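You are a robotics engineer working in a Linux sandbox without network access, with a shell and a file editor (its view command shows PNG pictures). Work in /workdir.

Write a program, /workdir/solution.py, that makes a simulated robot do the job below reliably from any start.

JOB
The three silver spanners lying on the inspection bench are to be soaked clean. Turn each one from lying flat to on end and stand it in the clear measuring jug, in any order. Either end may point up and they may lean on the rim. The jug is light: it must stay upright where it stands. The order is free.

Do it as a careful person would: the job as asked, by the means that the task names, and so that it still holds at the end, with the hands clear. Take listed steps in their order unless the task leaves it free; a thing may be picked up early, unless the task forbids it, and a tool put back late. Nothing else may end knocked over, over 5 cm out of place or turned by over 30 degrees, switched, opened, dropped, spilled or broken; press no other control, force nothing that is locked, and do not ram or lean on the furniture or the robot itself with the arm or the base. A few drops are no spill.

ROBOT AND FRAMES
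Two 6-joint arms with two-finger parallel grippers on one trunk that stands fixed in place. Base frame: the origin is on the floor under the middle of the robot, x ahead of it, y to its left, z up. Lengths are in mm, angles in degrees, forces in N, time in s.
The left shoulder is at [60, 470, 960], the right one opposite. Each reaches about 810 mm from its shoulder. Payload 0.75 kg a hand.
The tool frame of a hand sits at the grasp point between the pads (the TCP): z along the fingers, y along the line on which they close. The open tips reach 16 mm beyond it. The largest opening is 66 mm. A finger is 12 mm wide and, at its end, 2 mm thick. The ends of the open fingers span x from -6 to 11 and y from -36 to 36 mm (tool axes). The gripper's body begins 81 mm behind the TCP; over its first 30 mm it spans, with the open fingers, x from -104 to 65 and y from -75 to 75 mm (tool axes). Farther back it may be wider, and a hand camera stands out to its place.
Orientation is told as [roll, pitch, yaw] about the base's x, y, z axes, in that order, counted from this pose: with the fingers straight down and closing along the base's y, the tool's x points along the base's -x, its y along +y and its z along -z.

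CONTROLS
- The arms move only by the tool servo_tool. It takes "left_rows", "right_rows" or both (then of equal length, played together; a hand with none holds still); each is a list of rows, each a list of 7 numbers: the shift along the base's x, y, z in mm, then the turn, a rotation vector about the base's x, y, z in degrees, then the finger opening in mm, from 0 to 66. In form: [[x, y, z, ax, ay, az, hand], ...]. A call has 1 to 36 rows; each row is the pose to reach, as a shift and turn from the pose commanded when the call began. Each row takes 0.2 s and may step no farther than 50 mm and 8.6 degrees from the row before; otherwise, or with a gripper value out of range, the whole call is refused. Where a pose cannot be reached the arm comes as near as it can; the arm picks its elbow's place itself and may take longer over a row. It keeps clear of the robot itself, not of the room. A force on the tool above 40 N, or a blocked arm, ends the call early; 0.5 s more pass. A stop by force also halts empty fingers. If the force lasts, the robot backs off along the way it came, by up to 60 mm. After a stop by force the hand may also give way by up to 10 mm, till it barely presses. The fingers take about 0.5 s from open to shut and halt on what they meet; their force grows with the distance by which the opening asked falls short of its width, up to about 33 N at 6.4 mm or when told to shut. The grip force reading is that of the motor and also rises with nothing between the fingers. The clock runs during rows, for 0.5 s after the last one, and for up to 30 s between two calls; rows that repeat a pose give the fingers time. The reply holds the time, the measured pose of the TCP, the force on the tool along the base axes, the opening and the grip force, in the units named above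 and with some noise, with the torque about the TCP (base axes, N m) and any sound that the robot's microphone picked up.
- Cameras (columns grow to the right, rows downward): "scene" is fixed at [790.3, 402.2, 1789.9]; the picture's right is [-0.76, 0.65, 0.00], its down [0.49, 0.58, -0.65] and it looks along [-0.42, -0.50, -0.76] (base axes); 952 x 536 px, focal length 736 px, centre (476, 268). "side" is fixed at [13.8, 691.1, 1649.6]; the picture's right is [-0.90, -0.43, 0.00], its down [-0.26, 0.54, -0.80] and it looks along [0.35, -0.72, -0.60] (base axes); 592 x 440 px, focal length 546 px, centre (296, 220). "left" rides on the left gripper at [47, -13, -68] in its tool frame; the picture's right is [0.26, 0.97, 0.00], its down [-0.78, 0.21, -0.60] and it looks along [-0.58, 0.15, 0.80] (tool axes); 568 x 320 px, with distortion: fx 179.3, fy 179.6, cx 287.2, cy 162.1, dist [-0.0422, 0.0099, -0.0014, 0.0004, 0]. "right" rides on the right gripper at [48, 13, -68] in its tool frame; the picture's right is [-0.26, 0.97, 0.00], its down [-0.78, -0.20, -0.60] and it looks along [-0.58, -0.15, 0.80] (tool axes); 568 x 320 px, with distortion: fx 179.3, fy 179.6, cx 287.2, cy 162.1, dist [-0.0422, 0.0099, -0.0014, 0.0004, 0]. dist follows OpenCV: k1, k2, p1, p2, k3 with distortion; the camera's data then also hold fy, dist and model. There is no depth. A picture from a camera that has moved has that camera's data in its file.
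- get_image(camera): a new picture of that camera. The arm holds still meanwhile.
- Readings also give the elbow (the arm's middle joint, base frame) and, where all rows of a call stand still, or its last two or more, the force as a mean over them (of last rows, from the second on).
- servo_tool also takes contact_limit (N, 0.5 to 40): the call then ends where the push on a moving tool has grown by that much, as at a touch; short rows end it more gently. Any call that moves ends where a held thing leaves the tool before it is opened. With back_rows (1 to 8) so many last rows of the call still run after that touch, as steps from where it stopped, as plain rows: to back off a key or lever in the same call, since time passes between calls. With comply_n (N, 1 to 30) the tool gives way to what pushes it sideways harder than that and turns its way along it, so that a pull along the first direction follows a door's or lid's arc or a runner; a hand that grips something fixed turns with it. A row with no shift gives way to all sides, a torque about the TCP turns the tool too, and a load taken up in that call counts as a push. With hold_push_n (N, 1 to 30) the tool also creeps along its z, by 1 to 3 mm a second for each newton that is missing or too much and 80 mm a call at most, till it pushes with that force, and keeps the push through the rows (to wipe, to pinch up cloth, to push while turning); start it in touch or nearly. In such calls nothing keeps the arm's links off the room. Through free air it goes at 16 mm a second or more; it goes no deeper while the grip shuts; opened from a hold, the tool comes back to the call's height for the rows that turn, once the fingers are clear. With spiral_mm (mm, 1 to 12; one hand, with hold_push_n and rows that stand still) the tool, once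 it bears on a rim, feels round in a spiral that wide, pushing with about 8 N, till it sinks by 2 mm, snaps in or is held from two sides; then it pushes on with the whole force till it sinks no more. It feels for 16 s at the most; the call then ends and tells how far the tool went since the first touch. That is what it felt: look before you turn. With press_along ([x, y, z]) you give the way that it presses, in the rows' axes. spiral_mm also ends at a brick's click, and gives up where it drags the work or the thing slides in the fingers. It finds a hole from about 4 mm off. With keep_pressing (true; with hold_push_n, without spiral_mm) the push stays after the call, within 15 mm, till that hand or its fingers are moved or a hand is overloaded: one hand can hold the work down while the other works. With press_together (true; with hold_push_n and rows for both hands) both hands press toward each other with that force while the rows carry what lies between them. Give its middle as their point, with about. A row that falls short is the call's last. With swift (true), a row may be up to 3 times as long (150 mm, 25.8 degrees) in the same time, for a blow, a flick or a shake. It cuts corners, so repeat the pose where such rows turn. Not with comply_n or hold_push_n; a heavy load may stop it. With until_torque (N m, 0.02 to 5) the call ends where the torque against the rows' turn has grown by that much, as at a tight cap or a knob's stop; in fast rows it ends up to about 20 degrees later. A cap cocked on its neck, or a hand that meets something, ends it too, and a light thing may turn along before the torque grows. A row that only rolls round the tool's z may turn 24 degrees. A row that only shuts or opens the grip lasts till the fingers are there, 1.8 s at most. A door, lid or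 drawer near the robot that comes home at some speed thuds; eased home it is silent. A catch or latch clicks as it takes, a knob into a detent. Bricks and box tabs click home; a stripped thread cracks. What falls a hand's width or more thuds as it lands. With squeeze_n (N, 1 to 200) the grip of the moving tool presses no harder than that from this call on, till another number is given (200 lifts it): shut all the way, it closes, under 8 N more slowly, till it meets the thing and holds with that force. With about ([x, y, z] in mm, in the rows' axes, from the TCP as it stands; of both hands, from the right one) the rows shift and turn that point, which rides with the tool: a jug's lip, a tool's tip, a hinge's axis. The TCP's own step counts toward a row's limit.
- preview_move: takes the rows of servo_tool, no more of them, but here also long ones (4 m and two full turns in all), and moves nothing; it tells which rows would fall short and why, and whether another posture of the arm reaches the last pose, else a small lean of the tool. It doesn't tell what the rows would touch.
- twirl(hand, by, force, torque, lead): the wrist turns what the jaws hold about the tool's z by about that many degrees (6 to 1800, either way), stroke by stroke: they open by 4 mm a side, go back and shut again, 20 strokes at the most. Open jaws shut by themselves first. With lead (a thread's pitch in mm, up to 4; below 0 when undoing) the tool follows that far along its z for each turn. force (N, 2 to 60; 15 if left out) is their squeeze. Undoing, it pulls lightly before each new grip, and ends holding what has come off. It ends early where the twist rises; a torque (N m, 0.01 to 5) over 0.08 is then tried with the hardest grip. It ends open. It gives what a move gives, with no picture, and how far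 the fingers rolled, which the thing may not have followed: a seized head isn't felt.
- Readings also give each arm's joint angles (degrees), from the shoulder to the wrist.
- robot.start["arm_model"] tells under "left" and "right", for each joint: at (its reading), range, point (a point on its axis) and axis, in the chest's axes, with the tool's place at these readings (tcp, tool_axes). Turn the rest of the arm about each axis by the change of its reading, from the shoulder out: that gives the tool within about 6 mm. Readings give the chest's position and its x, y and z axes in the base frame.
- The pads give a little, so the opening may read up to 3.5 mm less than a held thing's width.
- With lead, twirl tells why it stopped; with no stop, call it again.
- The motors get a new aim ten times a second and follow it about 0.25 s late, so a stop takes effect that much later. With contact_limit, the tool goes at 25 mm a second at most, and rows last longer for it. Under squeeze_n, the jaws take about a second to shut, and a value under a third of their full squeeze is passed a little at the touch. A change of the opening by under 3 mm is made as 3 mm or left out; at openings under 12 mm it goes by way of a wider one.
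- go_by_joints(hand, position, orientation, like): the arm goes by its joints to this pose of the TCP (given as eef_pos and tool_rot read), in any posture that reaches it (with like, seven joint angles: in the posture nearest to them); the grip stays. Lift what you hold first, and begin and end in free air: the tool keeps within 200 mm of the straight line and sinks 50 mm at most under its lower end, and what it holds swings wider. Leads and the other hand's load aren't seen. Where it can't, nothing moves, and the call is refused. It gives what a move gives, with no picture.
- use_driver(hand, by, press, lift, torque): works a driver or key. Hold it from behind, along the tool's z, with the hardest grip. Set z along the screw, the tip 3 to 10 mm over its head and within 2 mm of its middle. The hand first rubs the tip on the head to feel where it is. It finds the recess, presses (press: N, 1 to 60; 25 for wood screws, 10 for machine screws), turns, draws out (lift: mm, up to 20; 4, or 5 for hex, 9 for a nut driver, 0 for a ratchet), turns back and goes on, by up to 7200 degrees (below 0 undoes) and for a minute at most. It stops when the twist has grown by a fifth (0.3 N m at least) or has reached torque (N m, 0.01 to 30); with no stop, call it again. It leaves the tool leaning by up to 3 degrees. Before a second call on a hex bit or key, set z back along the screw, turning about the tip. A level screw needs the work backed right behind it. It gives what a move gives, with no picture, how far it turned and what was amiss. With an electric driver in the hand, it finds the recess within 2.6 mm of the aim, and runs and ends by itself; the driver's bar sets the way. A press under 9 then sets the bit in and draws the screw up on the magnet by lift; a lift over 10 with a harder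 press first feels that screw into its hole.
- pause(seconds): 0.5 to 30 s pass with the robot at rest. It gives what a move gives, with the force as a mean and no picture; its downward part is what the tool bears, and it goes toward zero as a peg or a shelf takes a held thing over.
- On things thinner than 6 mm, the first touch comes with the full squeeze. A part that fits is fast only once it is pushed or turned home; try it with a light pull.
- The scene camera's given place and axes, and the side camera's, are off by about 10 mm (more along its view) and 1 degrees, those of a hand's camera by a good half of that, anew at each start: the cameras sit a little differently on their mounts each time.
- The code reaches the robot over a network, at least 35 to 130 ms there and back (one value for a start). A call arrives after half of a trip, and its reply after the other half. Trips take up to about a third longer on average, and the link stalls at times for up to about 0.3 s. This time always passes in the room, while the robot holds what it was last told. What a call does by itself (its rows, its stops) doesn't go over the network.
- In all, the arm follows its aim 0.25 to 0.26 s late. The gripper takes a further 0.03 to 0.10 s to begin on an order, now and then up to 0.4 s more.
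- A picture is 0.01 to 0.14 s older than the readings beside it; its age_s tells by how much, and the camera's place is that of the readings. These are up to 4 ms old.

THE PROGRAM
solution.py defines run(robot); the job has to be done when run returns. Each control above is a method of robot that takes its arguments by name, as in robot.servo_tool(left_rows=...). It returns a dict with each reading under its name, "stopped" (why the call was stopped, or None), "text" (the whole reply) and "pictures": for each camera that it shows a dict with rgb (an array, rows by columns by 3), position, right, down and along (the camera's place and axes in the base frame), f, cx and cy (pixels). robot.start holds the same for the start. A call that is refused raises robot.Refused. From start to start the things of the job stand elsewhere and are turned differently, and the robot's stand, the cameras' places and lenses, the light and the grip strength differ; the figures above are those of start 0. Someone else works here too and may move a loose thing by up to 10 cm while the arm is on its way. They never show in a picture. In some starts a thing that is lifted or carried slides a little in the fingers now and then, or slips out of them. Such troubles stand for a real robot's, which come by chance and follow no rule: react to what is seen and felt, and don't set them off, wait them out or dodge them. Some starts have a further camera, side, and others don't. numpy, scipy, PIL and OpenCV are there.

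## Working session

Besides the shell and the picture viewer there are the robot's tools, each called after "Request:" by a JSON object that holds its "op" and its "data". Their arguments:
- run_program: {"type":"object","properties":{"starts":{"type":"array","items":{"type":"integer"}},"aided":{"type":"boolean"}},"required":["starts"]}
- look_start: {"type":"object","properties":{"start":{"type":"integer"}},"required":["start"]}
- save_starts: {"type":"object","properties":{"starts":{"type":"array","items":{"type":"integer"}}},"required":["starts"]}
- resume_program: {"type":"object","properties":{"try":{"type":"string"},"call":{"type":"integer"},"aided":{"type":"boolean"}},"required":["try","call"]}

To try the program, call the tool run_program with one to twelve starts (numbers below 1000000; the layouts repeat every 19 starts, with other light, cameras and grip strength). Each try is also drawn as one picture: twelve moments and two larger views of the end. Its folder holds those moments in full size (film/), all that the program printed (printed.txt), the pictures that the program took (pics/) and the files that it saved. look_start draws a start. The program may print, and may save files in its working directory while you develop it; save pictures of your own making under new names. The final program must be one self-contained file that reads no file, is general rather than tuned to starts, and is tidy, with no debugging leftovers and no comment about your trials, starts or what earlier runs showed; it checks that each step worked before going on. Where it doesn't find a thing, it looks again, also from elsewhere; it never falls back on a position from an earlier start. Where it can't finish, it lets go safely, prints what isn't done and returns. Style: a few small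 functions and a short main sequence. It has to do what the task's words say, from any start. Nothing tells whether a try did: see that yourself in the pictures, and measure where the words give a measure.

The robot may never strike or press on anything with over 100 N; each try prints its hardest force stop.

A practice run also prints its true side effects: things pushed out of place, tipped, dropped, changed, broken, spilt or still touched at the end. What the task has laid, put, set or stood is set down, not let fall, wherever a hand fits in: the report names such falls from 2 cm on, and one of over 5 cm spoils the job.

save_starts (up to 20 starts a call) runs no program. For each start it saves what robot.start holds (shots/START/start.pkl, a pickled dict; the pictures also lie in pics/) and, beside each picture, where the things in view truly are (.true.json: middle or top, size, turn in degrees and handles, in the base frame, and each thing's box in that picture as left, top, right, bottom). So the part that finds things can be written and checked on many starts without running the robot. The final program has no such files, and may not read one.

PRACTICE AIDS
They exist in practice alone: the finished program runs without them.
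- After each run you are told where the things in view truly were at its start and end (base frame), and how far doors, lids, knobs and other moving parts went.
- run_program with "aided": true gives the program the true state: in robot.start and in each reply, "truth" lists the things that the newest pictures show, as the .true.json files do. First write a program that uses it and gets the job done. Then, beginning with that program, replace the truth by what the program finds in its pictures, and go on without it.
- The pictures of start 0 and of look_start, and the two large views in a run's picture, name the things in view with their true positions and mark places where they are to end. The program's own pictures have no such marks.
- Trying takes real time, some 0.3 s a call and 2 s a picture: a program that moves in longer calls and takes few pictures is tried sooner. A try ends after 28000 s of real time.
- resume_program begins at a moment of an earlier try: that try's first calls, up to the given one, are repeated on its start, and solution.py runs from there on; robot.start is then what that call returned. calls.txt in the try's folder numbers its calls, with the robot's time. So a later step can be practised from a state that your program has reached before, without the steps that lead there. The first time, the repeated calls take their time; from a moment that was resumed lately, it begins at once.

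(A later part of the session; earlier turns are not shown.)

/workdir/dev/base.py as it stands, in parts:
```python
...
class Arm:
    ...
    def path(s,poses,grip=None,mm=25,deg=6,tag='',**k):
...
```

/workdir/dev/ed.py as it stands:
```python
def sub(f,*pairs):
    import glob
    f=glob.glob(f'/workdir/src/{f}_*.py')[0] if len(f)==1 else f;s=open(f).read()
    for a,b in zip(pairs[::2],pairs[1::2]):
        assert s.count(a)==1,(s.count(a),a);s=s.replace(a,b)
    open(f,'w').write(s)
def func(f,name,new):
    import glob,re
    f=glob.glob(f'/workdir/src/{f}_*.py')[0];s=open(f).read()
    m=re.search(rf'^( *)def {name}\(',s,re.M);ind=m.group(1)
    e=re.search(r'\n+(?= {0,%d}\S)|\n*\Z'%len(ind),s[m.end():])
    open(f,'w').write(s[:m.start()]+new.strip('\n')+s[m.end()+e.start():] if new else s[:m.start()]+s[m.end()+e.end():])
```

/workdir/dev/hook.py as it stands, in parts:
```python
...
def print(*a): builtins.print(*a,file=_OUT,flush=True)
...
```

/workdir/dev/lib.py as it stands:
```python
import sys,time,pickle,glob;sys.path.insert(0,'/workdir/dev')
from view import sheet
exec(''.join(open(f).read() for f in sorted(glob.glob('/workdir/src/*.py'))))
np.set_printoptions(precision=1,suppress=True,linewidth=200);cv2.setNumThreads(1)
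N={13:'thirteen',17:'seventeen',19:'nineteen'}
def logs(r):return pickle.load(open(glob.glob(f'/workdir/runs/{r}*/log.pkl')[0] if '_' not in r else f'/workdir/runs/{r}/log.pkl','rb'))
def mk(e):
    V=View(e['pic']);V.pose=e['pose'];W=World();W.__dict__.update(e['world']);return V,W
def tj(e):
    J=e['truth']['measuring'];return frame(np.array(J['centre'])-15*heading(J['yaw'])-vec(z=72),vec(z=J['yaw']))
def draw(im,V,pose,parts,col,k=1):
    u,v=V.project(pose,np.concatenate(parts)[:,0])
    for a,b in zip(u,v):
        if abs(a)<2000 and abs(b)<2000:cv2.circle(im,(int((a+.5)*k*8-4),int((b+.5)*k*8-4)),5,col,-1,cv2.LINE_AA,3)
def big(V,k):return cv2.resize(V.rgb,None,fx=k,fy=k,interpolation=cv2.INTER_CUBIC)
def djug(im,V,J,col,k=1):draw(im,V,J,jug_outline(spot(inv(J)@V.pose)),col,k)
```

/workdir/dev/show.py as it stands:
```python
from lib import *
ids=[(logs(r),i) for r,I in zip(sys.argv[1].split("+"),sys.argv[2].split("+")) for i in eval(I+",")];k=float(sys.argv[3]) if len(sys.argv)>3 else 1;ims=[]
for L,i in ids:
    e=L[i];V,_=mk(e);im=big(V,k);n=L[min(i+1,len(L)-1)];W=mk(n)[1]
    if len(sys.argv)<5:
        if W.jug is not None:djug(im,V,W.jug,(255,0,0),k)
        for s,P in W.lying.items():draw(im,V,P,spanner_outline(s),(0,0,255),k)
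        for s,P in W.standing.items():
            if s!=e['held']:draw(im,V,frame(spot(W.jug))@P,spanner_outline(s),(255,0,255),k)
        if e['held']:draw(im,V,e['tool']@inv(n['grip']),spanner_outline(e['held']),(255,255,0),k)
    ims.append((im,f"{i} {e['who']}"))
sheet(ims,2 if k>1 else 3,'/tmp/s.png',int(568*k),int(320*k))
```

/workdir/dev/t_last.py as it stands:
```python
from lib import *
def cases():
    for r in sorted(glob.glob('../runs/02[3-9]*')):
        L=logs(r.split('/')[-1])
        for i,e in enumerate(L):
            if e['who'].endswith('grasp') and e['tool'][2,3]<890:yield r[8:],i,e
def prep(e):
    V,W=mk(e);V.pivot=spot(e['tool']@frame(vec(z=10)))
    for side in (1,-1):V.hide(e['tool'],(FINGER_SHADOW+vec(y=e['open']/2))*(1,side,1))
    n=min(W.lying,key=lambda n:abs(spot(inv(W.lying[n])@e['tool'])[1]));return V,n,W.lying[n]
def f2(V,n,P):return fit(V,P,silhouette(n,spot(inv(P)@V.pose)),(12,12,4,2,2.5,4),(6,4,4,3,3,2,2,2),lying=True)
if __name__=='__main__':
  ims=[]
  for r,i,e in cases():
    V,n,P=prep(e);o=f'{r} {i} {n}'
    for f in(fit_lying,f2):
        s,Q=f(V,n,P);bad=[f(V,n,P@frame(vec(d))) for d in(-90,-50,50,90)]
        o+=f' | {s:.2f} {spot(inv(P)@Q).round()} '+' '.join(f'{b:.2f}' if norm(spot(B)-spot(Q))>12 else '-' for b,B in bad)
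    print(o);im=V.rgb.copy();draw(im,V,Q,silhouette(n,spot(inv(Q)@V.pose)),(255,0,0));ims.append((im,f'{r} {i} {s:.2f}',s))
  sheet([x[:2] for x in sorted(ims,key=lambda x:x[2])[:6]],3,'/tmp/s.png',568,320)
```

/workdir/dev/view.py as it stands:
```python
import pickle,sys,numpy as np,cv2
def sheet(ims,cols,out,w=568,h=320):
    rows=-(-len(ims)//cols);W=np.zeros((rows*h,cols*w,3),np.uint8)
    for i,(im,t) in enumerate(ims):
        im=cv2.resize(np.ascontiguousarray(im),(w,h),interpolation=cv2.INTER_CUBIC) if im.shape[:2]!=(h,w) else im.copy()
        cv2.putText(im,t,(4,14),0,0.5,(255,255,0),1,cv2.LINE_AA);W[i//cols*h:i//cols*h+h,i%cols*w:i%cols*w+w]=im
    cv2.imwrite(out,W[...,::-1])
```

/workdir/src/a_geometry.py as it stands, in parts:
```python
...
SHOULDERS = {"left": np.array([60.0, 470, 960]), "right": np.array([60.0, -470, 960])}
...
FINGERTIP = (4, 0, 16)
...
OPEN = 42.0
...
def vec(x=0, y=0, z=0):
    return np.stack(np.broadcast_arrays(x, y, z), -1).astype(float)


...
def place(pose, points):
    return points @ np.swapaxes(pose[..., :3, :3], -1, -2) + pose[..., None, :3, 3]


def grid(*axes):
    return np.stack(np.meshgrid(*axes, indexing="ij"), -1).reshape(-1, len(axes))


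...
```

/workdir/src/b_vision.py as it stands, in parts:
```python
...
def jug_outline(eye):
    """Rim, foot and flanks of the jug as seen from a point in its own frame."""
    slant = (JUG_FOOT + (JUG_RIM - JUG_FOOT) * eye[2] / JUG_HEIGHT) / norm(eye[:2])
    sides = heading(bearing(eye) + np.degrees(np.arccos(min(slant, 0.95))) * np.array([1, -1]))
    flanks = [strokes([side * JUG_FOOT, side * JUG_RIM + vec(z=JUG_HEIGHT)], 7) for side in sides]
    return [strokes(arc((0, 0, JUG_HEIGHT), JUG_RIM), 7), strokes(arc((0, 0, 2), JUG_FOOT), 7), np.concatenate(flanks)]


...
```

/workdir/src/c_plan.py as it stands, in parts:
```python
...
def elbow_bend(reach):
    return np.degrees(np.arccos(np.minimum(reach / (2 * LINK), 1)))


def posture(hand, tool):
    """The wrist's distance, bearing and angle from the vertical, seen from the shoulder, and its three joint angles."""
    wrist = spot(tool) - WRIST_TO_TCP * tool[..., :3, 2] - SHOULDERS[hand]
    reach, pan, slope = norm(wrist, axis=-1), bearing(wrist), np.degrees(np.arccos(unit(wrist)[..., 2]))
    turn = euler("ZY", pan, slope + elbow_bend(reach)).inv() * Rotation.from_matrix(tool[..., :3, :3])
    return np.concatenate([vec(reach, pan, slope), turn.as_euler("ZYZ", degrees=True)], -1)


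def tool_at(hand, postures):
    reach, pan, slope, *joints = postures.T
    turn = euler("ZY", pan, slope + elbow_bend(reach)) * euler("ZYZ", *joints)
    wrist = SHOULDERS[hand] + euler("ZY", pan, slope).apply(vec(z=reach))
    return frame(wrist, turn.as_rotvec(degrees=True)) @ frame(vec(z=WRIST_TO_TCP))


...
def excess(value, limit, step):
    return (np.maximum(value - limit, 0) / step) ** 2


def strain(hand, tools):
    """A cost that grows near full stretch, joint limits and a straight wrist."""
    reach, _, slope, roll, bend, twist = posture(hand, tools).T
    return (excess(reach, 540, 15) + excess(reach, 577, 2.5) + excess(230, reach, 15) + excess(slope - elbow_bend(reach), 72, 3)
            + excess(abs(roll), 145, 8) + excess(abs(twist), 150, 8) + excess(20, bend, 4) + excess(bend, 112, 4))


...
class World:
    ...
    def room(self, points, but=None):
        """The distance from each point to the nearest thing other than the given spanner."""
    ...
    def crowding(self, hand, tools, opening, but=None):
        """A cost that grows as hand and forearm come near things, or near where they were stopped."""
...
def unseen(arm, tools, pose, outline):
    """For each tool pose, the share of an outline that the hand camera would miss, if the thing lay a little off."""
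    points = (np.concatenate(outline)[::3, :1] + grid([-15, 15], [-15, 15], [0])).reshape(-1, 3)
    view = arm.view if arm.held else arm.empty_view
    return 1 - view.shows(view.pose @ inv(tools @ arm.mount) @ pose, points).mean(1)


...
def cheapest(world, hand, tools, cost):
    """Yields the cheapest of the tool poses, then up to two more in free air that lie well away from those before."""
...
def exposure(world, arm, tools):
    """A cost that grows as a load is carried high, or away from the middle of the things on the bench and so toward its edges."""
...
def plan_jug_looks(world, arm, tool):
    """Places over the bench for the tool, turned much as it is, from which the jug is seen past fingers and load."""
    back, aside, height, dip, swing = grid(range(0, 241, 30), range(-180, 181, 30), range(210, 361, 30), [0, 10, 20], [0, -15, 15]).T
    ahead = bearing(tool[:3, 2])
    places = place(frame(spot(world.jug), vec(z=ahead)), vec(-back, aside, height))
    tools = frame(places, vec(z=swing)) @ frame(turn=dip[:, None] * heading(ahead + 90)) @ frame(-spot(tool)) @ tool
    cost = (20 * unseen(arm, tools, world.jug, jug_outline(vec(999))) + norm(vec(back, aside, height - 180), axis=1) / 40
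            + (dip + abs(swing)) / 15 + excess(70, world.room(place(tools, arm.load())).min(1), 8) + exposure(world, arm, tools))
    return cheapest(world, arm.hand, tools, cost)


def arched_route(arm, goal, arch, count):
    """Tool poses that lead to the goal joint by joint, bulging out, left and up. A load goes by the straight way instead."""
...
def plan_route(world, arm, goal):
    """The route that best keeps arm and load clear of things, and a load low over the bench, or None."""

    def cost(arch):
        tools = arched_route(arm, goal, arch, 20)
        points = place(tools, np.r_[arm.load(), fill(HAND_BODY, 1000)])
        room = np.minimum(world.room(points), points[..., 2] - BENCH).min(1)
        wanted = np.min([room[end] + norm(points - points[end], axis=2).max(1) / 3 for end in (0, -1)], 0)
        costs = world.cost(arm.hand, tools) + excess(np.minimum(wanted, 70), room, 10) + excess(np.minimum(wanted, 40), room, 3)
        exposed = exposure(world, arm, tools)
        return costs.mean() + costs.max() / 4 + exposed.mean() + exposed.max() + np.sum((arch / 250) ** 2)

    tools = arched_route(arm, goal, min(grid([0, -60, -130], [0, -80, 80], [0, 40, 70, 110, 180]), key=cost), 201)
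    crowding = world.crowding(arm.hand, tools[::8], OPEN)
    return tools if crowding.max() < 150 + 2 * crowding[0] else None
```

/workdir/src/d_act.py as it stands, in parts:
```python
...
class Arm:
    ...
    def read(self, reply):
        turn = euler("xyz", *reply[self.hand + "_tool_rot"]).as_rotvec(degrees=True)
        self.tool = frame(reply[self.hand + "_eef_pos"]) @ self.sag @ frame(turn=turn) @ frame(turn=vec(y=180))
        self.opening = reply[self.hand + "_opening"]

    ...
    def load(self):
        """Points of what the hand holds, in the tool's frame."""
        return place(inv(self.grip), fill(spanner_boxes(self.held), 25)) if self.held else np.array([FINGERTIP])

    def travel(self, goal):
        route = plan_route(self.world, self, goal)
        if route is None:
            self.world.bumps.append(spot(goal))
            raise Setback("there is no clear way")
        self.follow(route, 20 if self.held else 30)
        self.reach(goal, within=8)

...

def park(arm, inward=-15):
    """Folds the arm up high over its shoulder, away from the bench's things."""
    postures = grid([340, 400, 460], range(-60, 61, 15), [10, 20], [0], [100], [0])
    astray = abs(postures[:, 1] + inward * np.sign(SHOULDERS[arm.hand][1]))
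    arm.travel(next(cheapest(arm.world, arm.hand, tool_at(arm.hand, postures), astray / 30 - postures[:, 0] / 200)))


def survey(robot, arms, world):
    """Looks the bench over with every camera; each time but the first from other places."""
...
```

```bash
cd /workdir/dev; export OMP_NUM_THREADS=1 OPENBLAS_NUM_THREADS=1; cat > t_park.py <<'E'
from lib import *
if len(sys.argv)>1:exec(open(sys.argv[1]).read())
for r in sorted(glob.glob('../runs/024*')+glob.glob('../runs/020*t16')):
    L=logs(r.split('/')[-1]);J=inv(tj(L[0]))
    for e in L:
        if not e['held'] and e['hand']=='left' and (e['who'].endswith('check_jug') or e['who'].endswith('grasp') and e['tool'][2,3]>900):
            V,W=mk(e)
            class A:pass
            a=A();a.hand=e['hand'];a.held=None;a.tool=e['tool'];a.world=W;a.load=lambda:np.array([FINGERTIP])
            def tr(*G):
                for g in G:
                    R=plan_route(W,a,g)
                    if R is None:print('X',end='')
                    else:print(f"{W.crowding('left',R[::8],OPEN).max():.0f}/{strain('left',R).max():.0f}",posture('left',g)[:3].round(),end=' ');a.tool=g;return
            a.travel=tr;print(r[-2:],e['who'][-5:],end=' ');park(a);print()
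E
python3 t_park.py
```

```text
16 grasp 0/0 [460.  15.  10.] 
16 k_jug 0/0 [460.  15.  10.] 
16 grasp 1/0 [460.  15.  10.] 
16 k_jug 7/0 [460.  15.  10.] 
16 grasp 52/0 [460.  15.  10.] 
16 grasp 6/0 [460.  15.  10.] 
16 k_jug 7/0 [460.  15.  10.] 
11 grasp X
11 grasp 1/0 [460.  15.  10.] 
11 k_jug X
17 grasp 37/0 [460.  15.  10.] 
17 k_jug X
18 grasp 0/0 [460.  15.  10.] 
18 grasp 43/0 [460.  15.  10.] 
18 grasp 0/1 [460.  15.  10.] 
18 k_jug 0/0 [460.  15.  10.] 
18 grasp 2/0 [460.  15.  10.] 
18 grasp 4/0 [460.  15.  10.] 
18 k_jug 62/235 [460.  15.  10.] 
18 grasp 78/0 [460.  15.  10.] 
18 k_jug 50/238 [460.  15.  10.] 
t4 grasp 0/0 [460.  15.  10.] 
t4 k_jug 1/0 [460.  15.  10.] 
t4 grasp 0/0 [460.  15.  10.] 
t4 k_jug 12/0 [460.  15.  10.] 
t4 grasp 17/0 [460.  15.  10.] 
t4 k_jug 6/0 [460.  15.  10.] 
t9 grasp X
```

```bash
cd /workdir/dev; export OMP_NUM_THREADS=1 OPENBLAS_NUM_THREADS=1; python3 -c "
import pickle;d=pickle.load(open('../shots/0/start.pkl','rb'));print([ (j['range']) for j in d['arm_model']['left']['joints']] if 'joints' in d['arm_model']['left'] else d['arm_model']['left'])"; cat > /tmp/e.py <<'E'
import sys;sys.path.insert(0,'/workdir/dev')
from ed import *
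func('d','park','''
def park(arm, inward=-15):
    """Folds the arm up over its shoulder, away from the things on the bench, and only then swings it round."""
    postures = grid([350, 400], range(-75, 76, 5), [10], [0], [108], [0])
    for pan in (posture(arm.hand, arm.tool)[1], -inward * np.sign(SHOULDERS[arm.hand][1])):
        astray = abs(postures[:, 1] - pan) / 15 - postures[:, 0] / 100
        arm.travel(next(cheapest(arm.world, arm.hand, tool_at(arm.hand, postures), astray)))
''')
sub('c','''    return (excess(reach, 540, 15) + excess(reach, 577, 2.5) + excess(230, reach, 15) + excess(slope - elbow_bend(reach), 72, 3)
''','''    return (excess(reach, 540, 15) + excess(reach, 577, 2.5) + excess(230, reach, 15)
            + excess(10, slope, 0.5) + excess(slope - elbow_bend(reach), 72, 3)
''',
'''    cost = (20 * unseen(arm, tools, world.jug, jug_outline(vec(999))) + norm(vec(back, aside, height - 180), axis=1) / 40
            + (dip + abs(swing)) / 15 + excess(70, world.room(place(tools, arm.load())).min(1), 8) + exposure(world, arm, tools))''',
'''    hidden = unseen(arm, tools, world.jug, jug_outline(vec(999)))
    cost = 20 * hidden + 50 * hidden ** 2 + norm(vec(back, aside, height - 180), axis=1) / 40 + (dip + abs(swing)) / 15
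    cost += excess(70, world.room(place(tools, arm.load())).min(1), 8) + exposure(world, arm, tools)''')
E
python3 /tmp/e.py; python3 t_park.py
```

```text
{'at': [-0.11, -17.11, 0.0, 82.75, 0.03, 114.75, -0.18], 'range': [[-175.0, 175.0], [-104.0, 70.0], [0.0, 0.0], [2.0, 178.0], [-175.0, 175.0], [-105.0, 126.0], [-175.0, 175.0]], 'point': [[60.0, 470.0, -48.0], [60.0, 470.0, 0.0], [60.0, 470.0, 0.0], [28.7, 469.9, 304.2], [210.9, 470.3, 386.7], [302.0, 470.5, 428.0], [301.3, 470.4, 323.2]], 'axis': [[0.0, 0.0, -1.0], [-0.0019, 1.0, 0.0], [0.0, 0.0, 0.0], [-0.0019, 1.0, 0.0], [-0.911, -0.0017, -0.4124], [-0.0017, 1.0, -0.0005], [0.0069, 0.0005, 1.0]], 'slides': [False, False, False, False, False, False, False], 'tcp': [300.7, 470.4, 228.2], 'tool_axes': [[-1.0, 0.0007, 0.0061], [0.0007, 1.0, -0.0005], [-0.0061, -0.0005, -1.0]]}
16 grasp 0/1 [400. -40.  10.] 0/0 [400.  15.  10.] 
16 k_jug 0/0 [400. -45.  10.] 0/0 [400.  15.  10.] 
16 grasp 0/0 [400. -35.  10.] 0/0 [400.  15.  10.] 
16 k_jug 3/0 [400. -30.  10.] 0/0 [400.  15.  10.] 
16 grasp 0/1 [400. -35.  10.] 0/0 [400.  15.  10.] 
16 grasp 0/0 [400. -35.  10.] 0/0 [400.  15.  10.] 
16 k_jug 6/0 [400. -30.  10.] 0/0 [400.  15.  10.] 
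11 grasp 0/6 [400. -55.  10.] 0/0 [400.  15.  10.] 
11 grasp 0/0 [400. -65.  10.] 0/0 [400.  15.  10.] 
11 k_jug 0/1 [400. -55.  10.] 0/0 [400.  15.  10.] 
17 grasp 0/0 [400. -55.  10.] 0/0 [400.  15.  10.] 
17 k_jug 0/0 [400. -55.  10.] 0/0 [400.  15.  10.] 
18 grasp 0/0 [400. -40.  10.] 0/0 [400.  15.  10.] 
18 grasp 0/1 [400. -35.  10.] 0/0 [400.  15.  10.] 
18 grasp 0/1 [400. -65.  10.] 0/0 [400.  15.  10.] 
18 k_jug 0/0 [400. -55.  10.] 0/0 [400.  15.  10.] 
18 grasp 0/1 [400. -40.  10.] 0/0 [400.  15.  10.] 
18 grasp 0/1 [400. -40.  10.] 0/0 [400.  15.  10.] 
18 k_jug 3/1 [400. -25.  10.] 0/0 [400.  15.  10.] 
18 grasp 0/7 [400. -35.  10.] 0/0 [400.  15.  10.] 
18 k_jug 2/1 [400. -25.  10.] 0/0 [400.  15.  10.] 
t4 grasp 0/1 [400. -45.  10.] 0/0 [400.  15.  10.] 
t4 k_jug 0/0 [400. -45.  10.] 0/0 [400.  15.  10.] 
t4 grasp 0/0 [400. -40.  10.] 0/0 [400.  15.  10.] 
t4 k_jug 0/10 [400. -35.  10.] 0/0 [400.  15.  10.] 
t4 grasp 0/0 [400. -40.  10.] 0/0 [400.  15.  10.] 
t4 k_jug 0/0 [400. -45.  10.] 0/0 [400.  15.  10.] 
t9 grasp 0/0 [400. -60.  10.] 0/0 [400.  15.  10.] 
```

```bash
cd /workdir/dev; export OMP_NUM_THREADS=1 OPENBLAS_NUM_THREADS=1; cat > t_unpark.py <<'E'
from lib import *
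if len(sys.argv)>1:exec(open(sys.argv[1]).read())
for r in sorted(glob.glob('../runs/024*')+glob.glob('../runs/020*t16')+glob.glob('../runs/023*')):
    L=logs(r.split('/')[-1]);J=inv(tj(L[0]))
    for e in L:
        if not e['held'] and e['hand']=='left' and e['who'].endswith('choose'):
            V,W=mk(e)
            class A:pass
            a=A();a.hand=e['hand'];a.held=None;a.world=W;a.load=lambda:np.array([FINGERTIP]);print(r[-2:],end=':')
            for a.tool in (L[0]['tool'] if L[0]['hand']=='left' else L[1]['tool'],tool_at('left',np.array([400,15,10,0,108,0.]))):
                R=plan_route(W,a,e['tool'])
                print('X' if R is None else f"{W.crowding('left',R[::8],OPEN).max():.0f}({W.crowding('left',R[:1],OPEN).max():.0f})/{strain('left',R).max():.0f}",end=' ')
            print(end='| ')
E
python3 t_unpark.py
```

```text
16:0(0)/6 0(0)/0 | 16:0(0)/6 0(0)/0 | 16:0(0)/6 0(0)/0 | 16:0(0)/6 0(0)/0 | 11:992(992)/0 X | 11:992(992)/0 X | 11:992(992)/0 X | 13:0(0)/1 0(0)/2 | 13:0(0)/1 0(0)/3 | 13:0(0)/1 0(0)/18 | 13:0(0)/1 0(0)/25 | 13:0(0)/1 0(0)/4 | t4:0(0)/72 0(0)/0 | t4:0(0)/72 0(0)/0 | t4:0(0)/72 0(0)/0 | t4:0(0)/72 0(0)/0 | t4:0(0)/72 0(0)/0 | t4:0(0)/72 0(0)/0 | t4:0(0)/72 0(0)/10 | 11:16(2)/0 20(0)/85 | 11:2(2)/0 0(0)/14 | 17:0(0)/1 0(0)/2 | 18:0(0)/1 0(0)/2 | 18:0(0)/1 0(0)/17 | 18:0(0)/1 0(0)/3 | 18:0(0)/1 0(0)/25 | 18:0(0)/1 0(0)/4 | 18:0(0)/1 0(0)/3 | t4:0(0)/72 0(0)/0 | t4:0(0)/72 0(0)/0 | t4:0(0)/72 0(0)/2 | t9:0(0)/1 0(0)/17 | 
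```

```bash
cd /workdir/dev; export OMP_NUM_THREADS=1 OPENBLAS_NUM_THREADS=1; cat > /tmp/e.py <<'E'
import sys;sys.path.insert(0,'/workdir/dev')
from ed import *
sub('c','''    tools = arched_route(arm, goal, min(grid([0, -60, -130], [0, -80, 80], [0, 40, 70, 110, 180]), key=cost), 201)
''','''    arches = np.r_[grid([0, -60, -130], [0, -80, 80], [0, 40, 70, 110, 180]), grid([0, -60], [-200, 200], [0, 70])]
    tools = arched_route(arm, goal, min(arches, key=cost), 201)
''')
E
python3 /tmp/e.py; time python3 t_unpark.py; cat t_last2.py
```

```text
16:0(0)/6 0(0)/0 | 16:0(0)/6 0(0)/0 | 16:0(0)/6 0(0)/0 | 16:0(0)/6 0(0)/0 | 11:992(992)/0 X | 11:992(992)/0 X | 11:992(992)/0 96(0)/20 | 13:0(0)/1 0(0)/2 | 13:0(0)/1 0(0)/3 | 13:0(0)/1 0(0)/18 | 13:0(0)/1 0(0)/25 | 13:0(0)/1 0(0)/4 | t4:0(0)/72 0(0)/0 | t4:0(0)/72 0(0)/0 | t4:0(0)/72 0(0)/0 | t4:0(0)/72 0(0)/0 | t4:0(0)/72 0(0)/0 | t4:0(0)/72 0(0)/0 | t4:0(0)/72 0(0)/0 | 11:16(2)/0 0(0)/16 | 11:2(2)/0 0(0)/14 | 17:0(0)/1 0(0)/0 | 18:0(0)/1 0(0)/2 | 18:0(0)/1 0(0)/17 | 18:0(0)/1 0(0)/21 | 18:0(0)/1 0(0)/25 | 18:0(0)/1 0(0)/4 | 18:0(0)/1 0(0)/25 | t4:0(0)/72 0(0)/0 | t4:0(0)/72 0(0)/0 | t4:0(0)/72 0(0)/0 | t9:0(0)/1 0(0)/17 | from t_last import *
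def f3(V,n,P,end,bl,st):
    res=[]
    for Q in(P,P@frame(turn=vec(180))):
        o=silhouette(n,spot(inv(Q)@V.pose));res.append(fit(V,Q,[o[0],o[2 if end>0 else 1]],(7,6,3,1,3,3),bl,strict=st,count=500))
    return best_of(res)
def one(c):
    r,i,e=c;V,n,P=prep(e);end=np.sign((inv(P)@e['tool'])[0,0]);o=[]
    for bl,st in(((8,6,6,4,4,4,3,3,3,2,2,2,2),.5),((8,6,6,4,4,4,3,3,3,2,2,2,2),.9),((8,6,6,4,4,3,3,2,2,2,1.5,1.5,1,1,1),.9)):
        s,Q=f3(V,n,P,end,bl,st);o+=[s*100,spot(inv(P)@Q)[0],f3(V,n,P@frame(vec(-end*40)),end,bl,st)[0]*100]
    return [n*end]+o
if __name__=='__main__':
    from multiprocessing import Pool
    A=np.array(Pool(2).map(one,list(cases())));print(np.int32(A[np.argsort(A[:,0])].T.round()))
real	0m27.819s
user	0m27.620s
sys	0m0.164s
```

```bash
cd /workdir/dev; grep -E "fit_astride|note_grip|pinch|next_step/grasp l|next_step/grasp r" ../runs/024_start18/out.txt ../runs/024_start11/out.txt ../runs/024_start17/out.txt -h | cut -c1-150; python3 show.py 024_start18 3,4,7,9,10,11 1
```

```text
  #13 23s next_step/grasp l n5 d[  0   1 -19   0   0   0  42] p[267 200 876] F[ 0  2 15] o42.5  
fit_astride: 0.21 [12.6  1.7 -7.8] (0.1s)
  #15 26s grasp/pinch l n12 d[0 0 0 0 0 0 0] p[267 201 876] F[ 5  0 -2] o31.3 stopped in row 8 (left hand): the force on the tool passed its limit at 
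  #27 53s next_step/grasp l n6 d[ -1  -1 -20   0   0   0  42] p[389 180 877] F[ 3  0 13] o42.8  
fit_astride: 0.13 [15.2  1.6 -3.3] (0.1s)
  #40 80s next_step/grasp l n5 d[ -1   0 -19   0   0   0  42] p[274 105 881] F[  6 -11  18] o42.2  
fit_astride: 0.17 [16.   8.6 -1.2] (0.1s)
  #42 83s grasp/pinch l n12 d[0 0 0 0 0 0 0] p[272 104 881] F[-1  1  5] o15.3   [thirt [265 149 864] y-86 t1 z-2]
note_grip: v11 0.21 tip[-34.6   1.8  -7.1] lean36 az178 side0 true [ 5.9  3.9 -1.8]
note_grip: v12 0.20 tip[-39.8  -0.8   4.3] lean35 az180 side-0 true [5.2 0.7 1.4]
note_grip: v13 0.23 tip[-38.3  -0.3   4. ] lean33 az-180 side-0 true [2.9 1.3 1.6]
note_grip: v14 0.18 tip[-33.1  -2.4   9.4] lean33 az-178 side-1 true [7.1 2.3 5.7]
  #77 152s next_step/grasp l n6 d[  0   0 -21   0   0   0  42] p[332 199 876] F[ 1  0 12] o41.8  
fit_astride: 0.26 [ 9.2 -5.5 -5.4] (0.2s)
  #79 155s grasp/pinch l n12 d[0 0 0 0 0 0 0] p[332 199 876] F[ 1  0 11] o16.0   [seven [335 149 865] y-90 t1 z-2]
  #91 182s next_step/grasp l n6 d[  0   0 -20   0   0   0  42] p[336 207 876] F[ 4  0 14] o42.2  
fit_astride: 0.23 [13.5 -2.  -5.5] (0.2s)
  #93 186s grasp/pinch l n12 d[0 0 0 0 0 0 0] p[333 206 876] F[-4  1 12] o16.0  
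note_grip: v22 0.22 tip[-60.3   0.3  -2.2] lean20 az179 side0 true [-6.5  5.2  5.1]
note_grip: v23 0.33 tip[-55.1   0.1  -4.3] lean21 az179 side-0 true [-5.1  3.5  1.3]
note_grip: v24 0.25 tip[-54.9   0.3  -4.5] lean21 az179 side1 true [-6.9 -3.2  1.8]
note_grip: v25 0.31 tip[-54.7   0.3  -4.5] lean20 az180 side0 true [-3.7 -2.5  2.4]
  #132 261s next_step/grasp l n5 d[ -1  -1 -20   0   0   0  42] p[390 190 876] F[2 0 6] o41.8  
fit_astride: 0.23 [-4.5 -1.7 -7.4] (0.1s)
  #134 265s grasp/pinch l n12 d[0 0 0 0 0 0 0] p[389 189 876] F[0 0 7] o18.4   [ninet [391 149 865] y-90 t1 z-2]
note_grip: v30 0.26 tip[-39.7   0.6  -5. ] lean22 az-180 side-0 true [-1.9  4.3  4.2]
note_grip: v31 0.35 tip[-40.3   0.1  -4.8] lean22 az180 side-0 true [-6.9  3.1  1.1]
note_grip: v32 0.29 tip[-42.7   0.3  -4.3] lean22 az180 side0 true [-7.7 -4.   3. ]
note_grip: v33 0.31 tip[-44.4  -0.5   5.2] lean20 az-180 side0 true [-4.6  3.  -1.8]
  #13 25s next_step/grasp r n6 d[  0   0 -20   0   0   0  42] p[270 -42 879] F[ 1 -5 15] o42.5  
fit_astride: 0.28 [-11.   -2.9  -1.9] (0.1s)
  #15 29s grasp/pinch r n12 d[0 0 0 0 0 0 0] p[265 -40 878] F[-3 -2  8] o14.2   [thirt [271   1 864] y-91 t1 z-2]
note_grip: v5 0.29 tip[40.2 -0.4  0.6] lean35 az-0 side0 true [5.  3.2 0.9]
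note_grip: v6 0.33 tip[40.5 -0.7  0.8] lean35 az-0 side1 true [4.  5.1 0.2]
note_grip: v7 0.29 tip[40.9 -0.6  1.5] lean35 az-0 side1 true [4.7 3.8 2.9]
note_grip: v8 0.26 tip[40.5 -0.9  1.2] lean32 az-0 side-0 true [4.6 2.7 2.4]
  #53 100s next_step/grasp r n5 d[  0  -1 -20   0   0   0  42] p[325 -34 879] F[ 1 -2 13] o42.5  
fit_astride: 0.27 [-10.4   1.2  -4.4] (0.2s)
  #55 104s grasp/pinch r n12 d[0 0 0 0 0 0 0] p[324 -33 878] F[-1  0  6] o18.5   [seven [329   1 865] y-91 t1 z-2]
note_grip: v13 0.19 tip[32.3 -0.7  0.1] lean35 az1 side0 true [4.6 4.4 2.1]
note_grip: v14 0.31 tip[31.1 -0.8  0.1] lean35 az1 side-1 true [2.2 6.3 0.5]
note_grip: v15 0.22 tip[31.4 -0.5  0.4] lean35 az1 side0 true [3.7 5.6 2.8]
note_grip: v16 0.23 tip[31.2  0.1  0.3] lean33 az-1 side0 true [2.6 3.6 2.1]
  #94 185s next_step/grasp l n6 d[ -1   1 -22   0   0   0  42] p[385  -2 885] F[ 5 -6  3] o42.0  
fit_astride: 0.24 [-0.6 -1.3 -1.9] (0.1s)
  #96 188s grasp/pinch l n12 d[0 0 0 0 0 0 0] p[384  -5 877] F[ 0 -1  8] o19.0   [ninet [390  -3 865] y-79 t1 z-2]
  #115 226s next_step/grasp l n5 d[  0   1 -20   0   0   0  42] p[255  38 875] F[ 0  1 10] o42.0  
fit_astride: 0.25 [-0.1  1.7 -5.1] (0.2s)
  #117 229s grasp/pinch l n12 d[0 0 0 0 0 0 0] p[254  37 875] F[ 0 -1  9] o18.2   [ninet [271   1 865] y-73 t1 z-2]
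note_grip: v24 0.35 tip[-46.3   0.   -3.4] lean21 az179 side0 true [-8.8 10.9  4.4]
note_grip: v25 0.36 tip[-46.7  -0.3  -2.7] lean21 az180 side0 true [ 1.4 -7.   6.6]
note_grip: v26 0.29 tip[-46.7  -0.1  -0.8] lean23 az-180 side-0 true [ -0.6 -14.    2.9]
note_grip: v27 0.29 tip[-47.3  -0.5  -2.3] lean19 az-180 side0 true [ -1.3 -11.2   0.3]
  #11 22s next_step/grasp r n6 d[  1  -1 -20   0   0   0  42] p[320 -82 880] F[ 0 -1  9] o41.9  
fit_astride: 0.27 [-2.9  6.1 -1.6] (0.1s)
  #13 26s grasp/pinch r n12 d[0 0 0 0 0 0 0] p[322 -82 879] F[3 0 7] o13.7  
note_grip: v5 0.27 tip[28.1 -0.8 -0.6] lean29 az0 side0 true [ 1.6  0.2 -0.1]
note_grip: v6 0.28 tip[28.  -0.7 -0.7] lean29 az-0 side0 true [ 3.7  0.8 -1.4]
note_grip: v7 0.27 tip[28.8 -0.6  0.2] lean29 az-1 side1 true [ 4.7  1.4 -1.2]
note_grip: v8 0.27 tip[28.  -0.8 -0.6] lean27 az-1 side1 true [ 3.   2.6 -1.4]
  #56 112s next_step/grasp r n6 d[ -1  -1 -22   0   0   0  42] p[323   3 880] F[ 3  0 13] o40.9  
fit_astride: 0.20 [3.6 7.8 1.7] (0.2s)
  #58 116s grasp/pinch r n12 d[0 0 0 0 0 0 0] p[324   3 879] F[ 1 -1 10] o17.8   [seven [321  29 865] y-87 t1 z-2]
note_grip: v15 0.20 tip[18.9  0.3  0.4] lean35 az0 side0 true [-0.8  0.1  1.2]
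note_grip: v16 0.26 tip[24.1 -0.9  0.1] lean35 az-1 side-0 true [ 7.5 -0.9  1.2]
note_grip: v17 0.16 tip[26.1 -0.9  1.7] lean35 az-1 side-0 true [ 9.  -0.3  0.9]
note_grip: v18 0.20 tip[21.1 -0.5  2.1] lean29 az-1 side-0 true [4.9 0.3 2. ]
  #96 188s next_step/grasp r n5 d[  0   0 -20   0   0   0  42] p[431 -73 880] F[-2 -4 10] o42.0   [ninet [438 -50 865] y-91 t1 z-2]
fit_astride: 0.18 [-11.4   3.4   6.9] (0.1s)
  #98 191s grasp/pinch r n12 d[0 0 0 0 0 0 0] p[431 -73 880] F[-2 -2  8] o19.9   [ninet [438 -46 865] y-111 t1 z-2]
  #120 238s next_step/grasp l n5 d[  1  -2 -18   0   0   0  42] p[384   7 880] F[ 4 -6  5] o42.0  
fit_astride: 0.22 [12.5 -0.2  0.4] (0.1s)
  #122 243s grasp/pinch l n12 d[0 0 0 0 0 0 0] p[384   7 880] F[-2  3  7] o18.1  
note_grip: v26 0.31 tip[-53.7   0.4  -5.2] lean15 az-180 side0 true [ 1.2 -1.  -2.5]
note_grip: v27 0.40 tip[-55.2  -0.3  -4.1] lean15 az180 side0 true [-4.8  9.1  3.3]
note_grip: v28 0.26 tip[-54.8  -0.1  -3.8] lean15 az-180 side-0 true [-6.4 10.6  2.5]
note_grip: v29 0.26 tip[-54.6  -0.1  -4.1] lean17 az179 side1 true [-5.7 10.   1.3]
```

View /tmp/s.png

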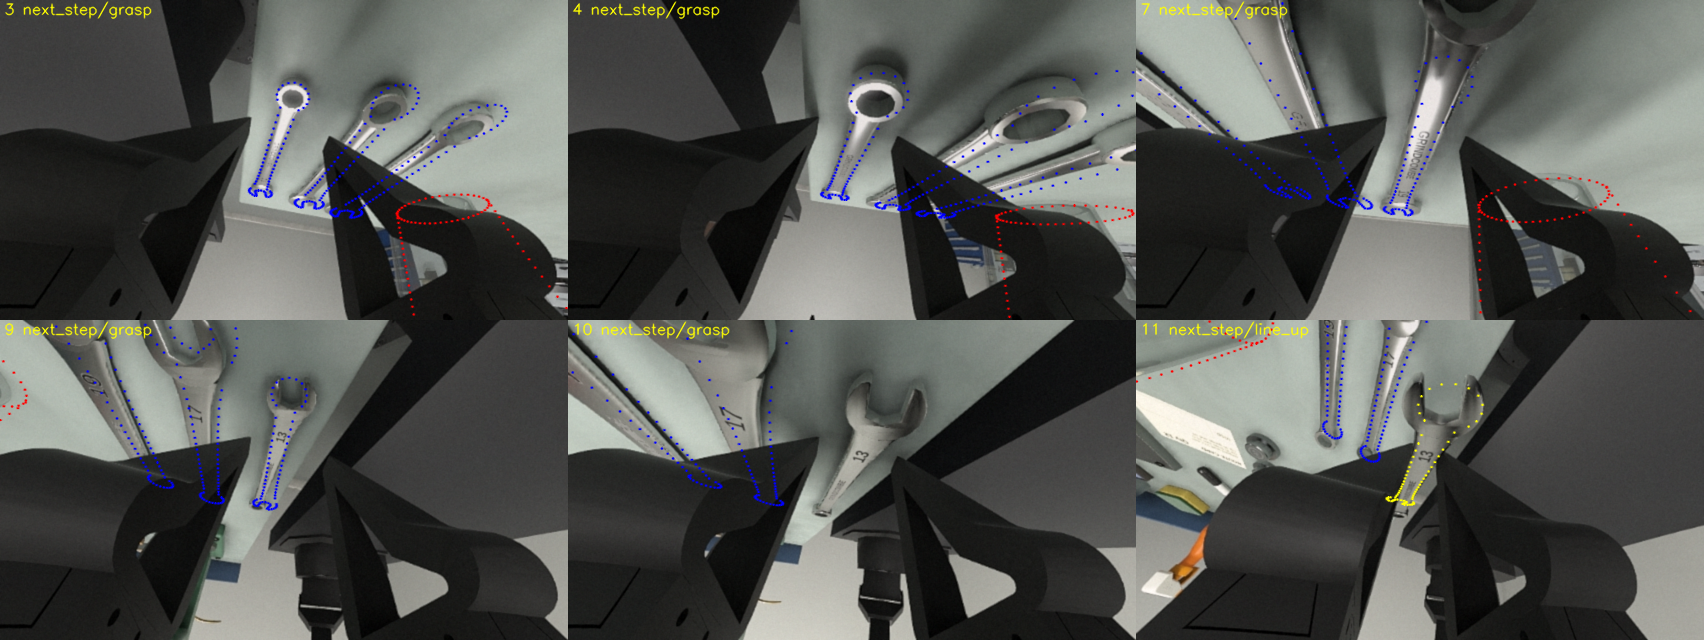

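```bash
cd /workdir/dev; grep -vE "^  #|plan_stand" ../runs/024_start18/out.txt | head -40| cut -c1-200; python3 show.py 024_start18 2,5,6,8 1.5
```

```text
look: view 0 left q[537. -37.  36.  -0. 116. -37.] mount 0.48 [ 45.5 -12.6 -70.2] (0.3s)
look: view 1 right q[466.  -0.  31.  -0. 109.  -0.] mount 0.51 [ 48.2  13.3 -69.2] (0.3s)
note_spanners: 0.90/212 0.87/182 0.81/217 0.61/160 -> 17:[-15.2  17.1   1. ] y-90 13:[-13.2  17.6   2. ] y-90 19:[-13.6  18.4   1. ] y-91 (0.7s)
plan_pick: left 13 tip[-46.   0.  -6.] lean28 az180 side0  (2.5s)
look: view 2 left q[516. -54.  41.  -1. 108.  55.] mount 0.43 [ 45.2 -12.  -70.2] (0.2s)
note_jug: True [1.6 5.9 0. ] score 0.31 z -0 sag [1.2 1.6] (0.1s)
note_spanners: 0.97/197 0.88/210 0.77/176 -> 17:[1.  4.4 1. ] y-91 19:[0.3 2.2 1. ] y-91 13:[2.5 3.  2. ] y-91 (0.6s)
plan_pick: left 13 tip[-46.   0.  -6.] lean28 az180 side0  (2.1s)
look: view 3 left q[315. -39.  63. -20.  50.  64.] mount 0.42 [ 43.1 -13.1 -70. ] (0.2s)
fit_lying: 1.01 shift [ 3.  -7.2 -1.9] turn [ 2.   0.4 -2.4] err [-4.7  0.1  0.1] (0.1s)
look: view 4 left q[290. -40.  71. -40.  36.  84.] mount 0.43 [ 42.8 -12.6 -70.5] (0.2s)
fit_astride: 0.21 [12.6  1.7 -7.8] (0.1s)
Trying again: stopped in row 8 (left hand): the force on the tool passed its limit at 40 N (the readings are from after the stop); the commanded pose is now the measured one
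plan_pick: left 13 tip[28.6  0.  -6. ] lean36 az0 side0  (1.2s)
look: view 5 left q[ 541.  -80.   45.   15.  108. -142.] mount 0.41 [ 47.6 -11.3 -68.9] (0.3s)
note_jug: True [3.3 3.7 0. ] score 0.28 z -3 sag [2.8 1.8] (0.1s)
note_spanners: 1.12/201 1.07/177 0.64/170 -> 19:[-59.9   2.4   1. ] y-90 17:[-61.1  -0.1   1. ] y-89 13:[122.9 -16.7   2. ] y-90 (0.8s)
plan_pick: left 13 tip[-46.   0.  -6.] lean20 az180 side0  (1.2s)
look: view 6 left q[440. -35.  69. -10.  62.  59.] (0.0s)
fit_lying: 0.56 shift [-0.1 -5.7 -2.5] turn [ 0.8 -0.3 -3.6] err [117.3 -16.6  -0.5] (0.1s)
look: view 7 left q[414. -34.  75. -23.  50.  74.] (0.0s)
fit_astride: 0.13 [15.2  1.6 -3.3] (0.1s)
Trying again: the spanner is not between the fingers as planned
plan_pick: left 13 tip[-46.   0.  -6.] lean20 az180 side0  (1.9s)
look: view 8 left q[508. -52.  41.   8.  92.  63.] (0.0s)
note_jug: True [0.2 2.4 0. ] score 0.34 z -2 sag [1.6 1.8] (0.1s)
note_spanners: 0.97/197 0.82/188 0.71/156 -> 19:[-60.9  -2.1   1. ] y-91 17:[ 57.8 -11.3   1. ] y-91 13:[ 0.5 10.3  2. ] y92F (0.9s)
plan_pick: left 13 tip[-46.   0.  -6.] lean28 az180 side0  (2.8s)
look: view 9 left q[ 524.  -65.   74.    7.   95. -158.] (0.0s)
fit_lying: 0.57 shift [-5.6  0.2 -3.5] turn [-0.7 -0.4  3.6] err [ 0.5  4.7 -1.5] (0.1s)
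look: view 10 left q[ 520.  -64.   79.    9.   96. -161.] (0.0s)
fit_astride: 0.17 [16.   8.6 -1.2] (0.1s)
note_grip: v11 0.21 tip[-34.6   1.8  -7.1] lean36 az178 side0 true [ 5.9  3.9 -1.8]
look: view 11 left q[ 517.  -64.   63.   10.   96. -163.] (0.5s)
note_grip: v12 0.20 tip[-39.8  -0.8   4.3] lean35 az180 side-0 true [5.2 0.7 1.4]
look: view 12 left q[413. -46.  50.  33.  68. 119.] (0.5s)
note_jug: True [2.1 0.6 0. ] score 0.36 z 1 sag [1.2 2. ] (0.2s)
note_grip: v13 0.23 tip[-38.3  -0.3   4. ] lean33 az-180 side-0 true [2.9 1.3 1.6]
look: view 13 left q[526. -52.  53.  42.  60. 125.] (0.4s)
note_grip: v14 0.18 tip[-33.1  -2.4   9.4] lean33 az-178 side-1 true [7.1 2.3 5.7]
```

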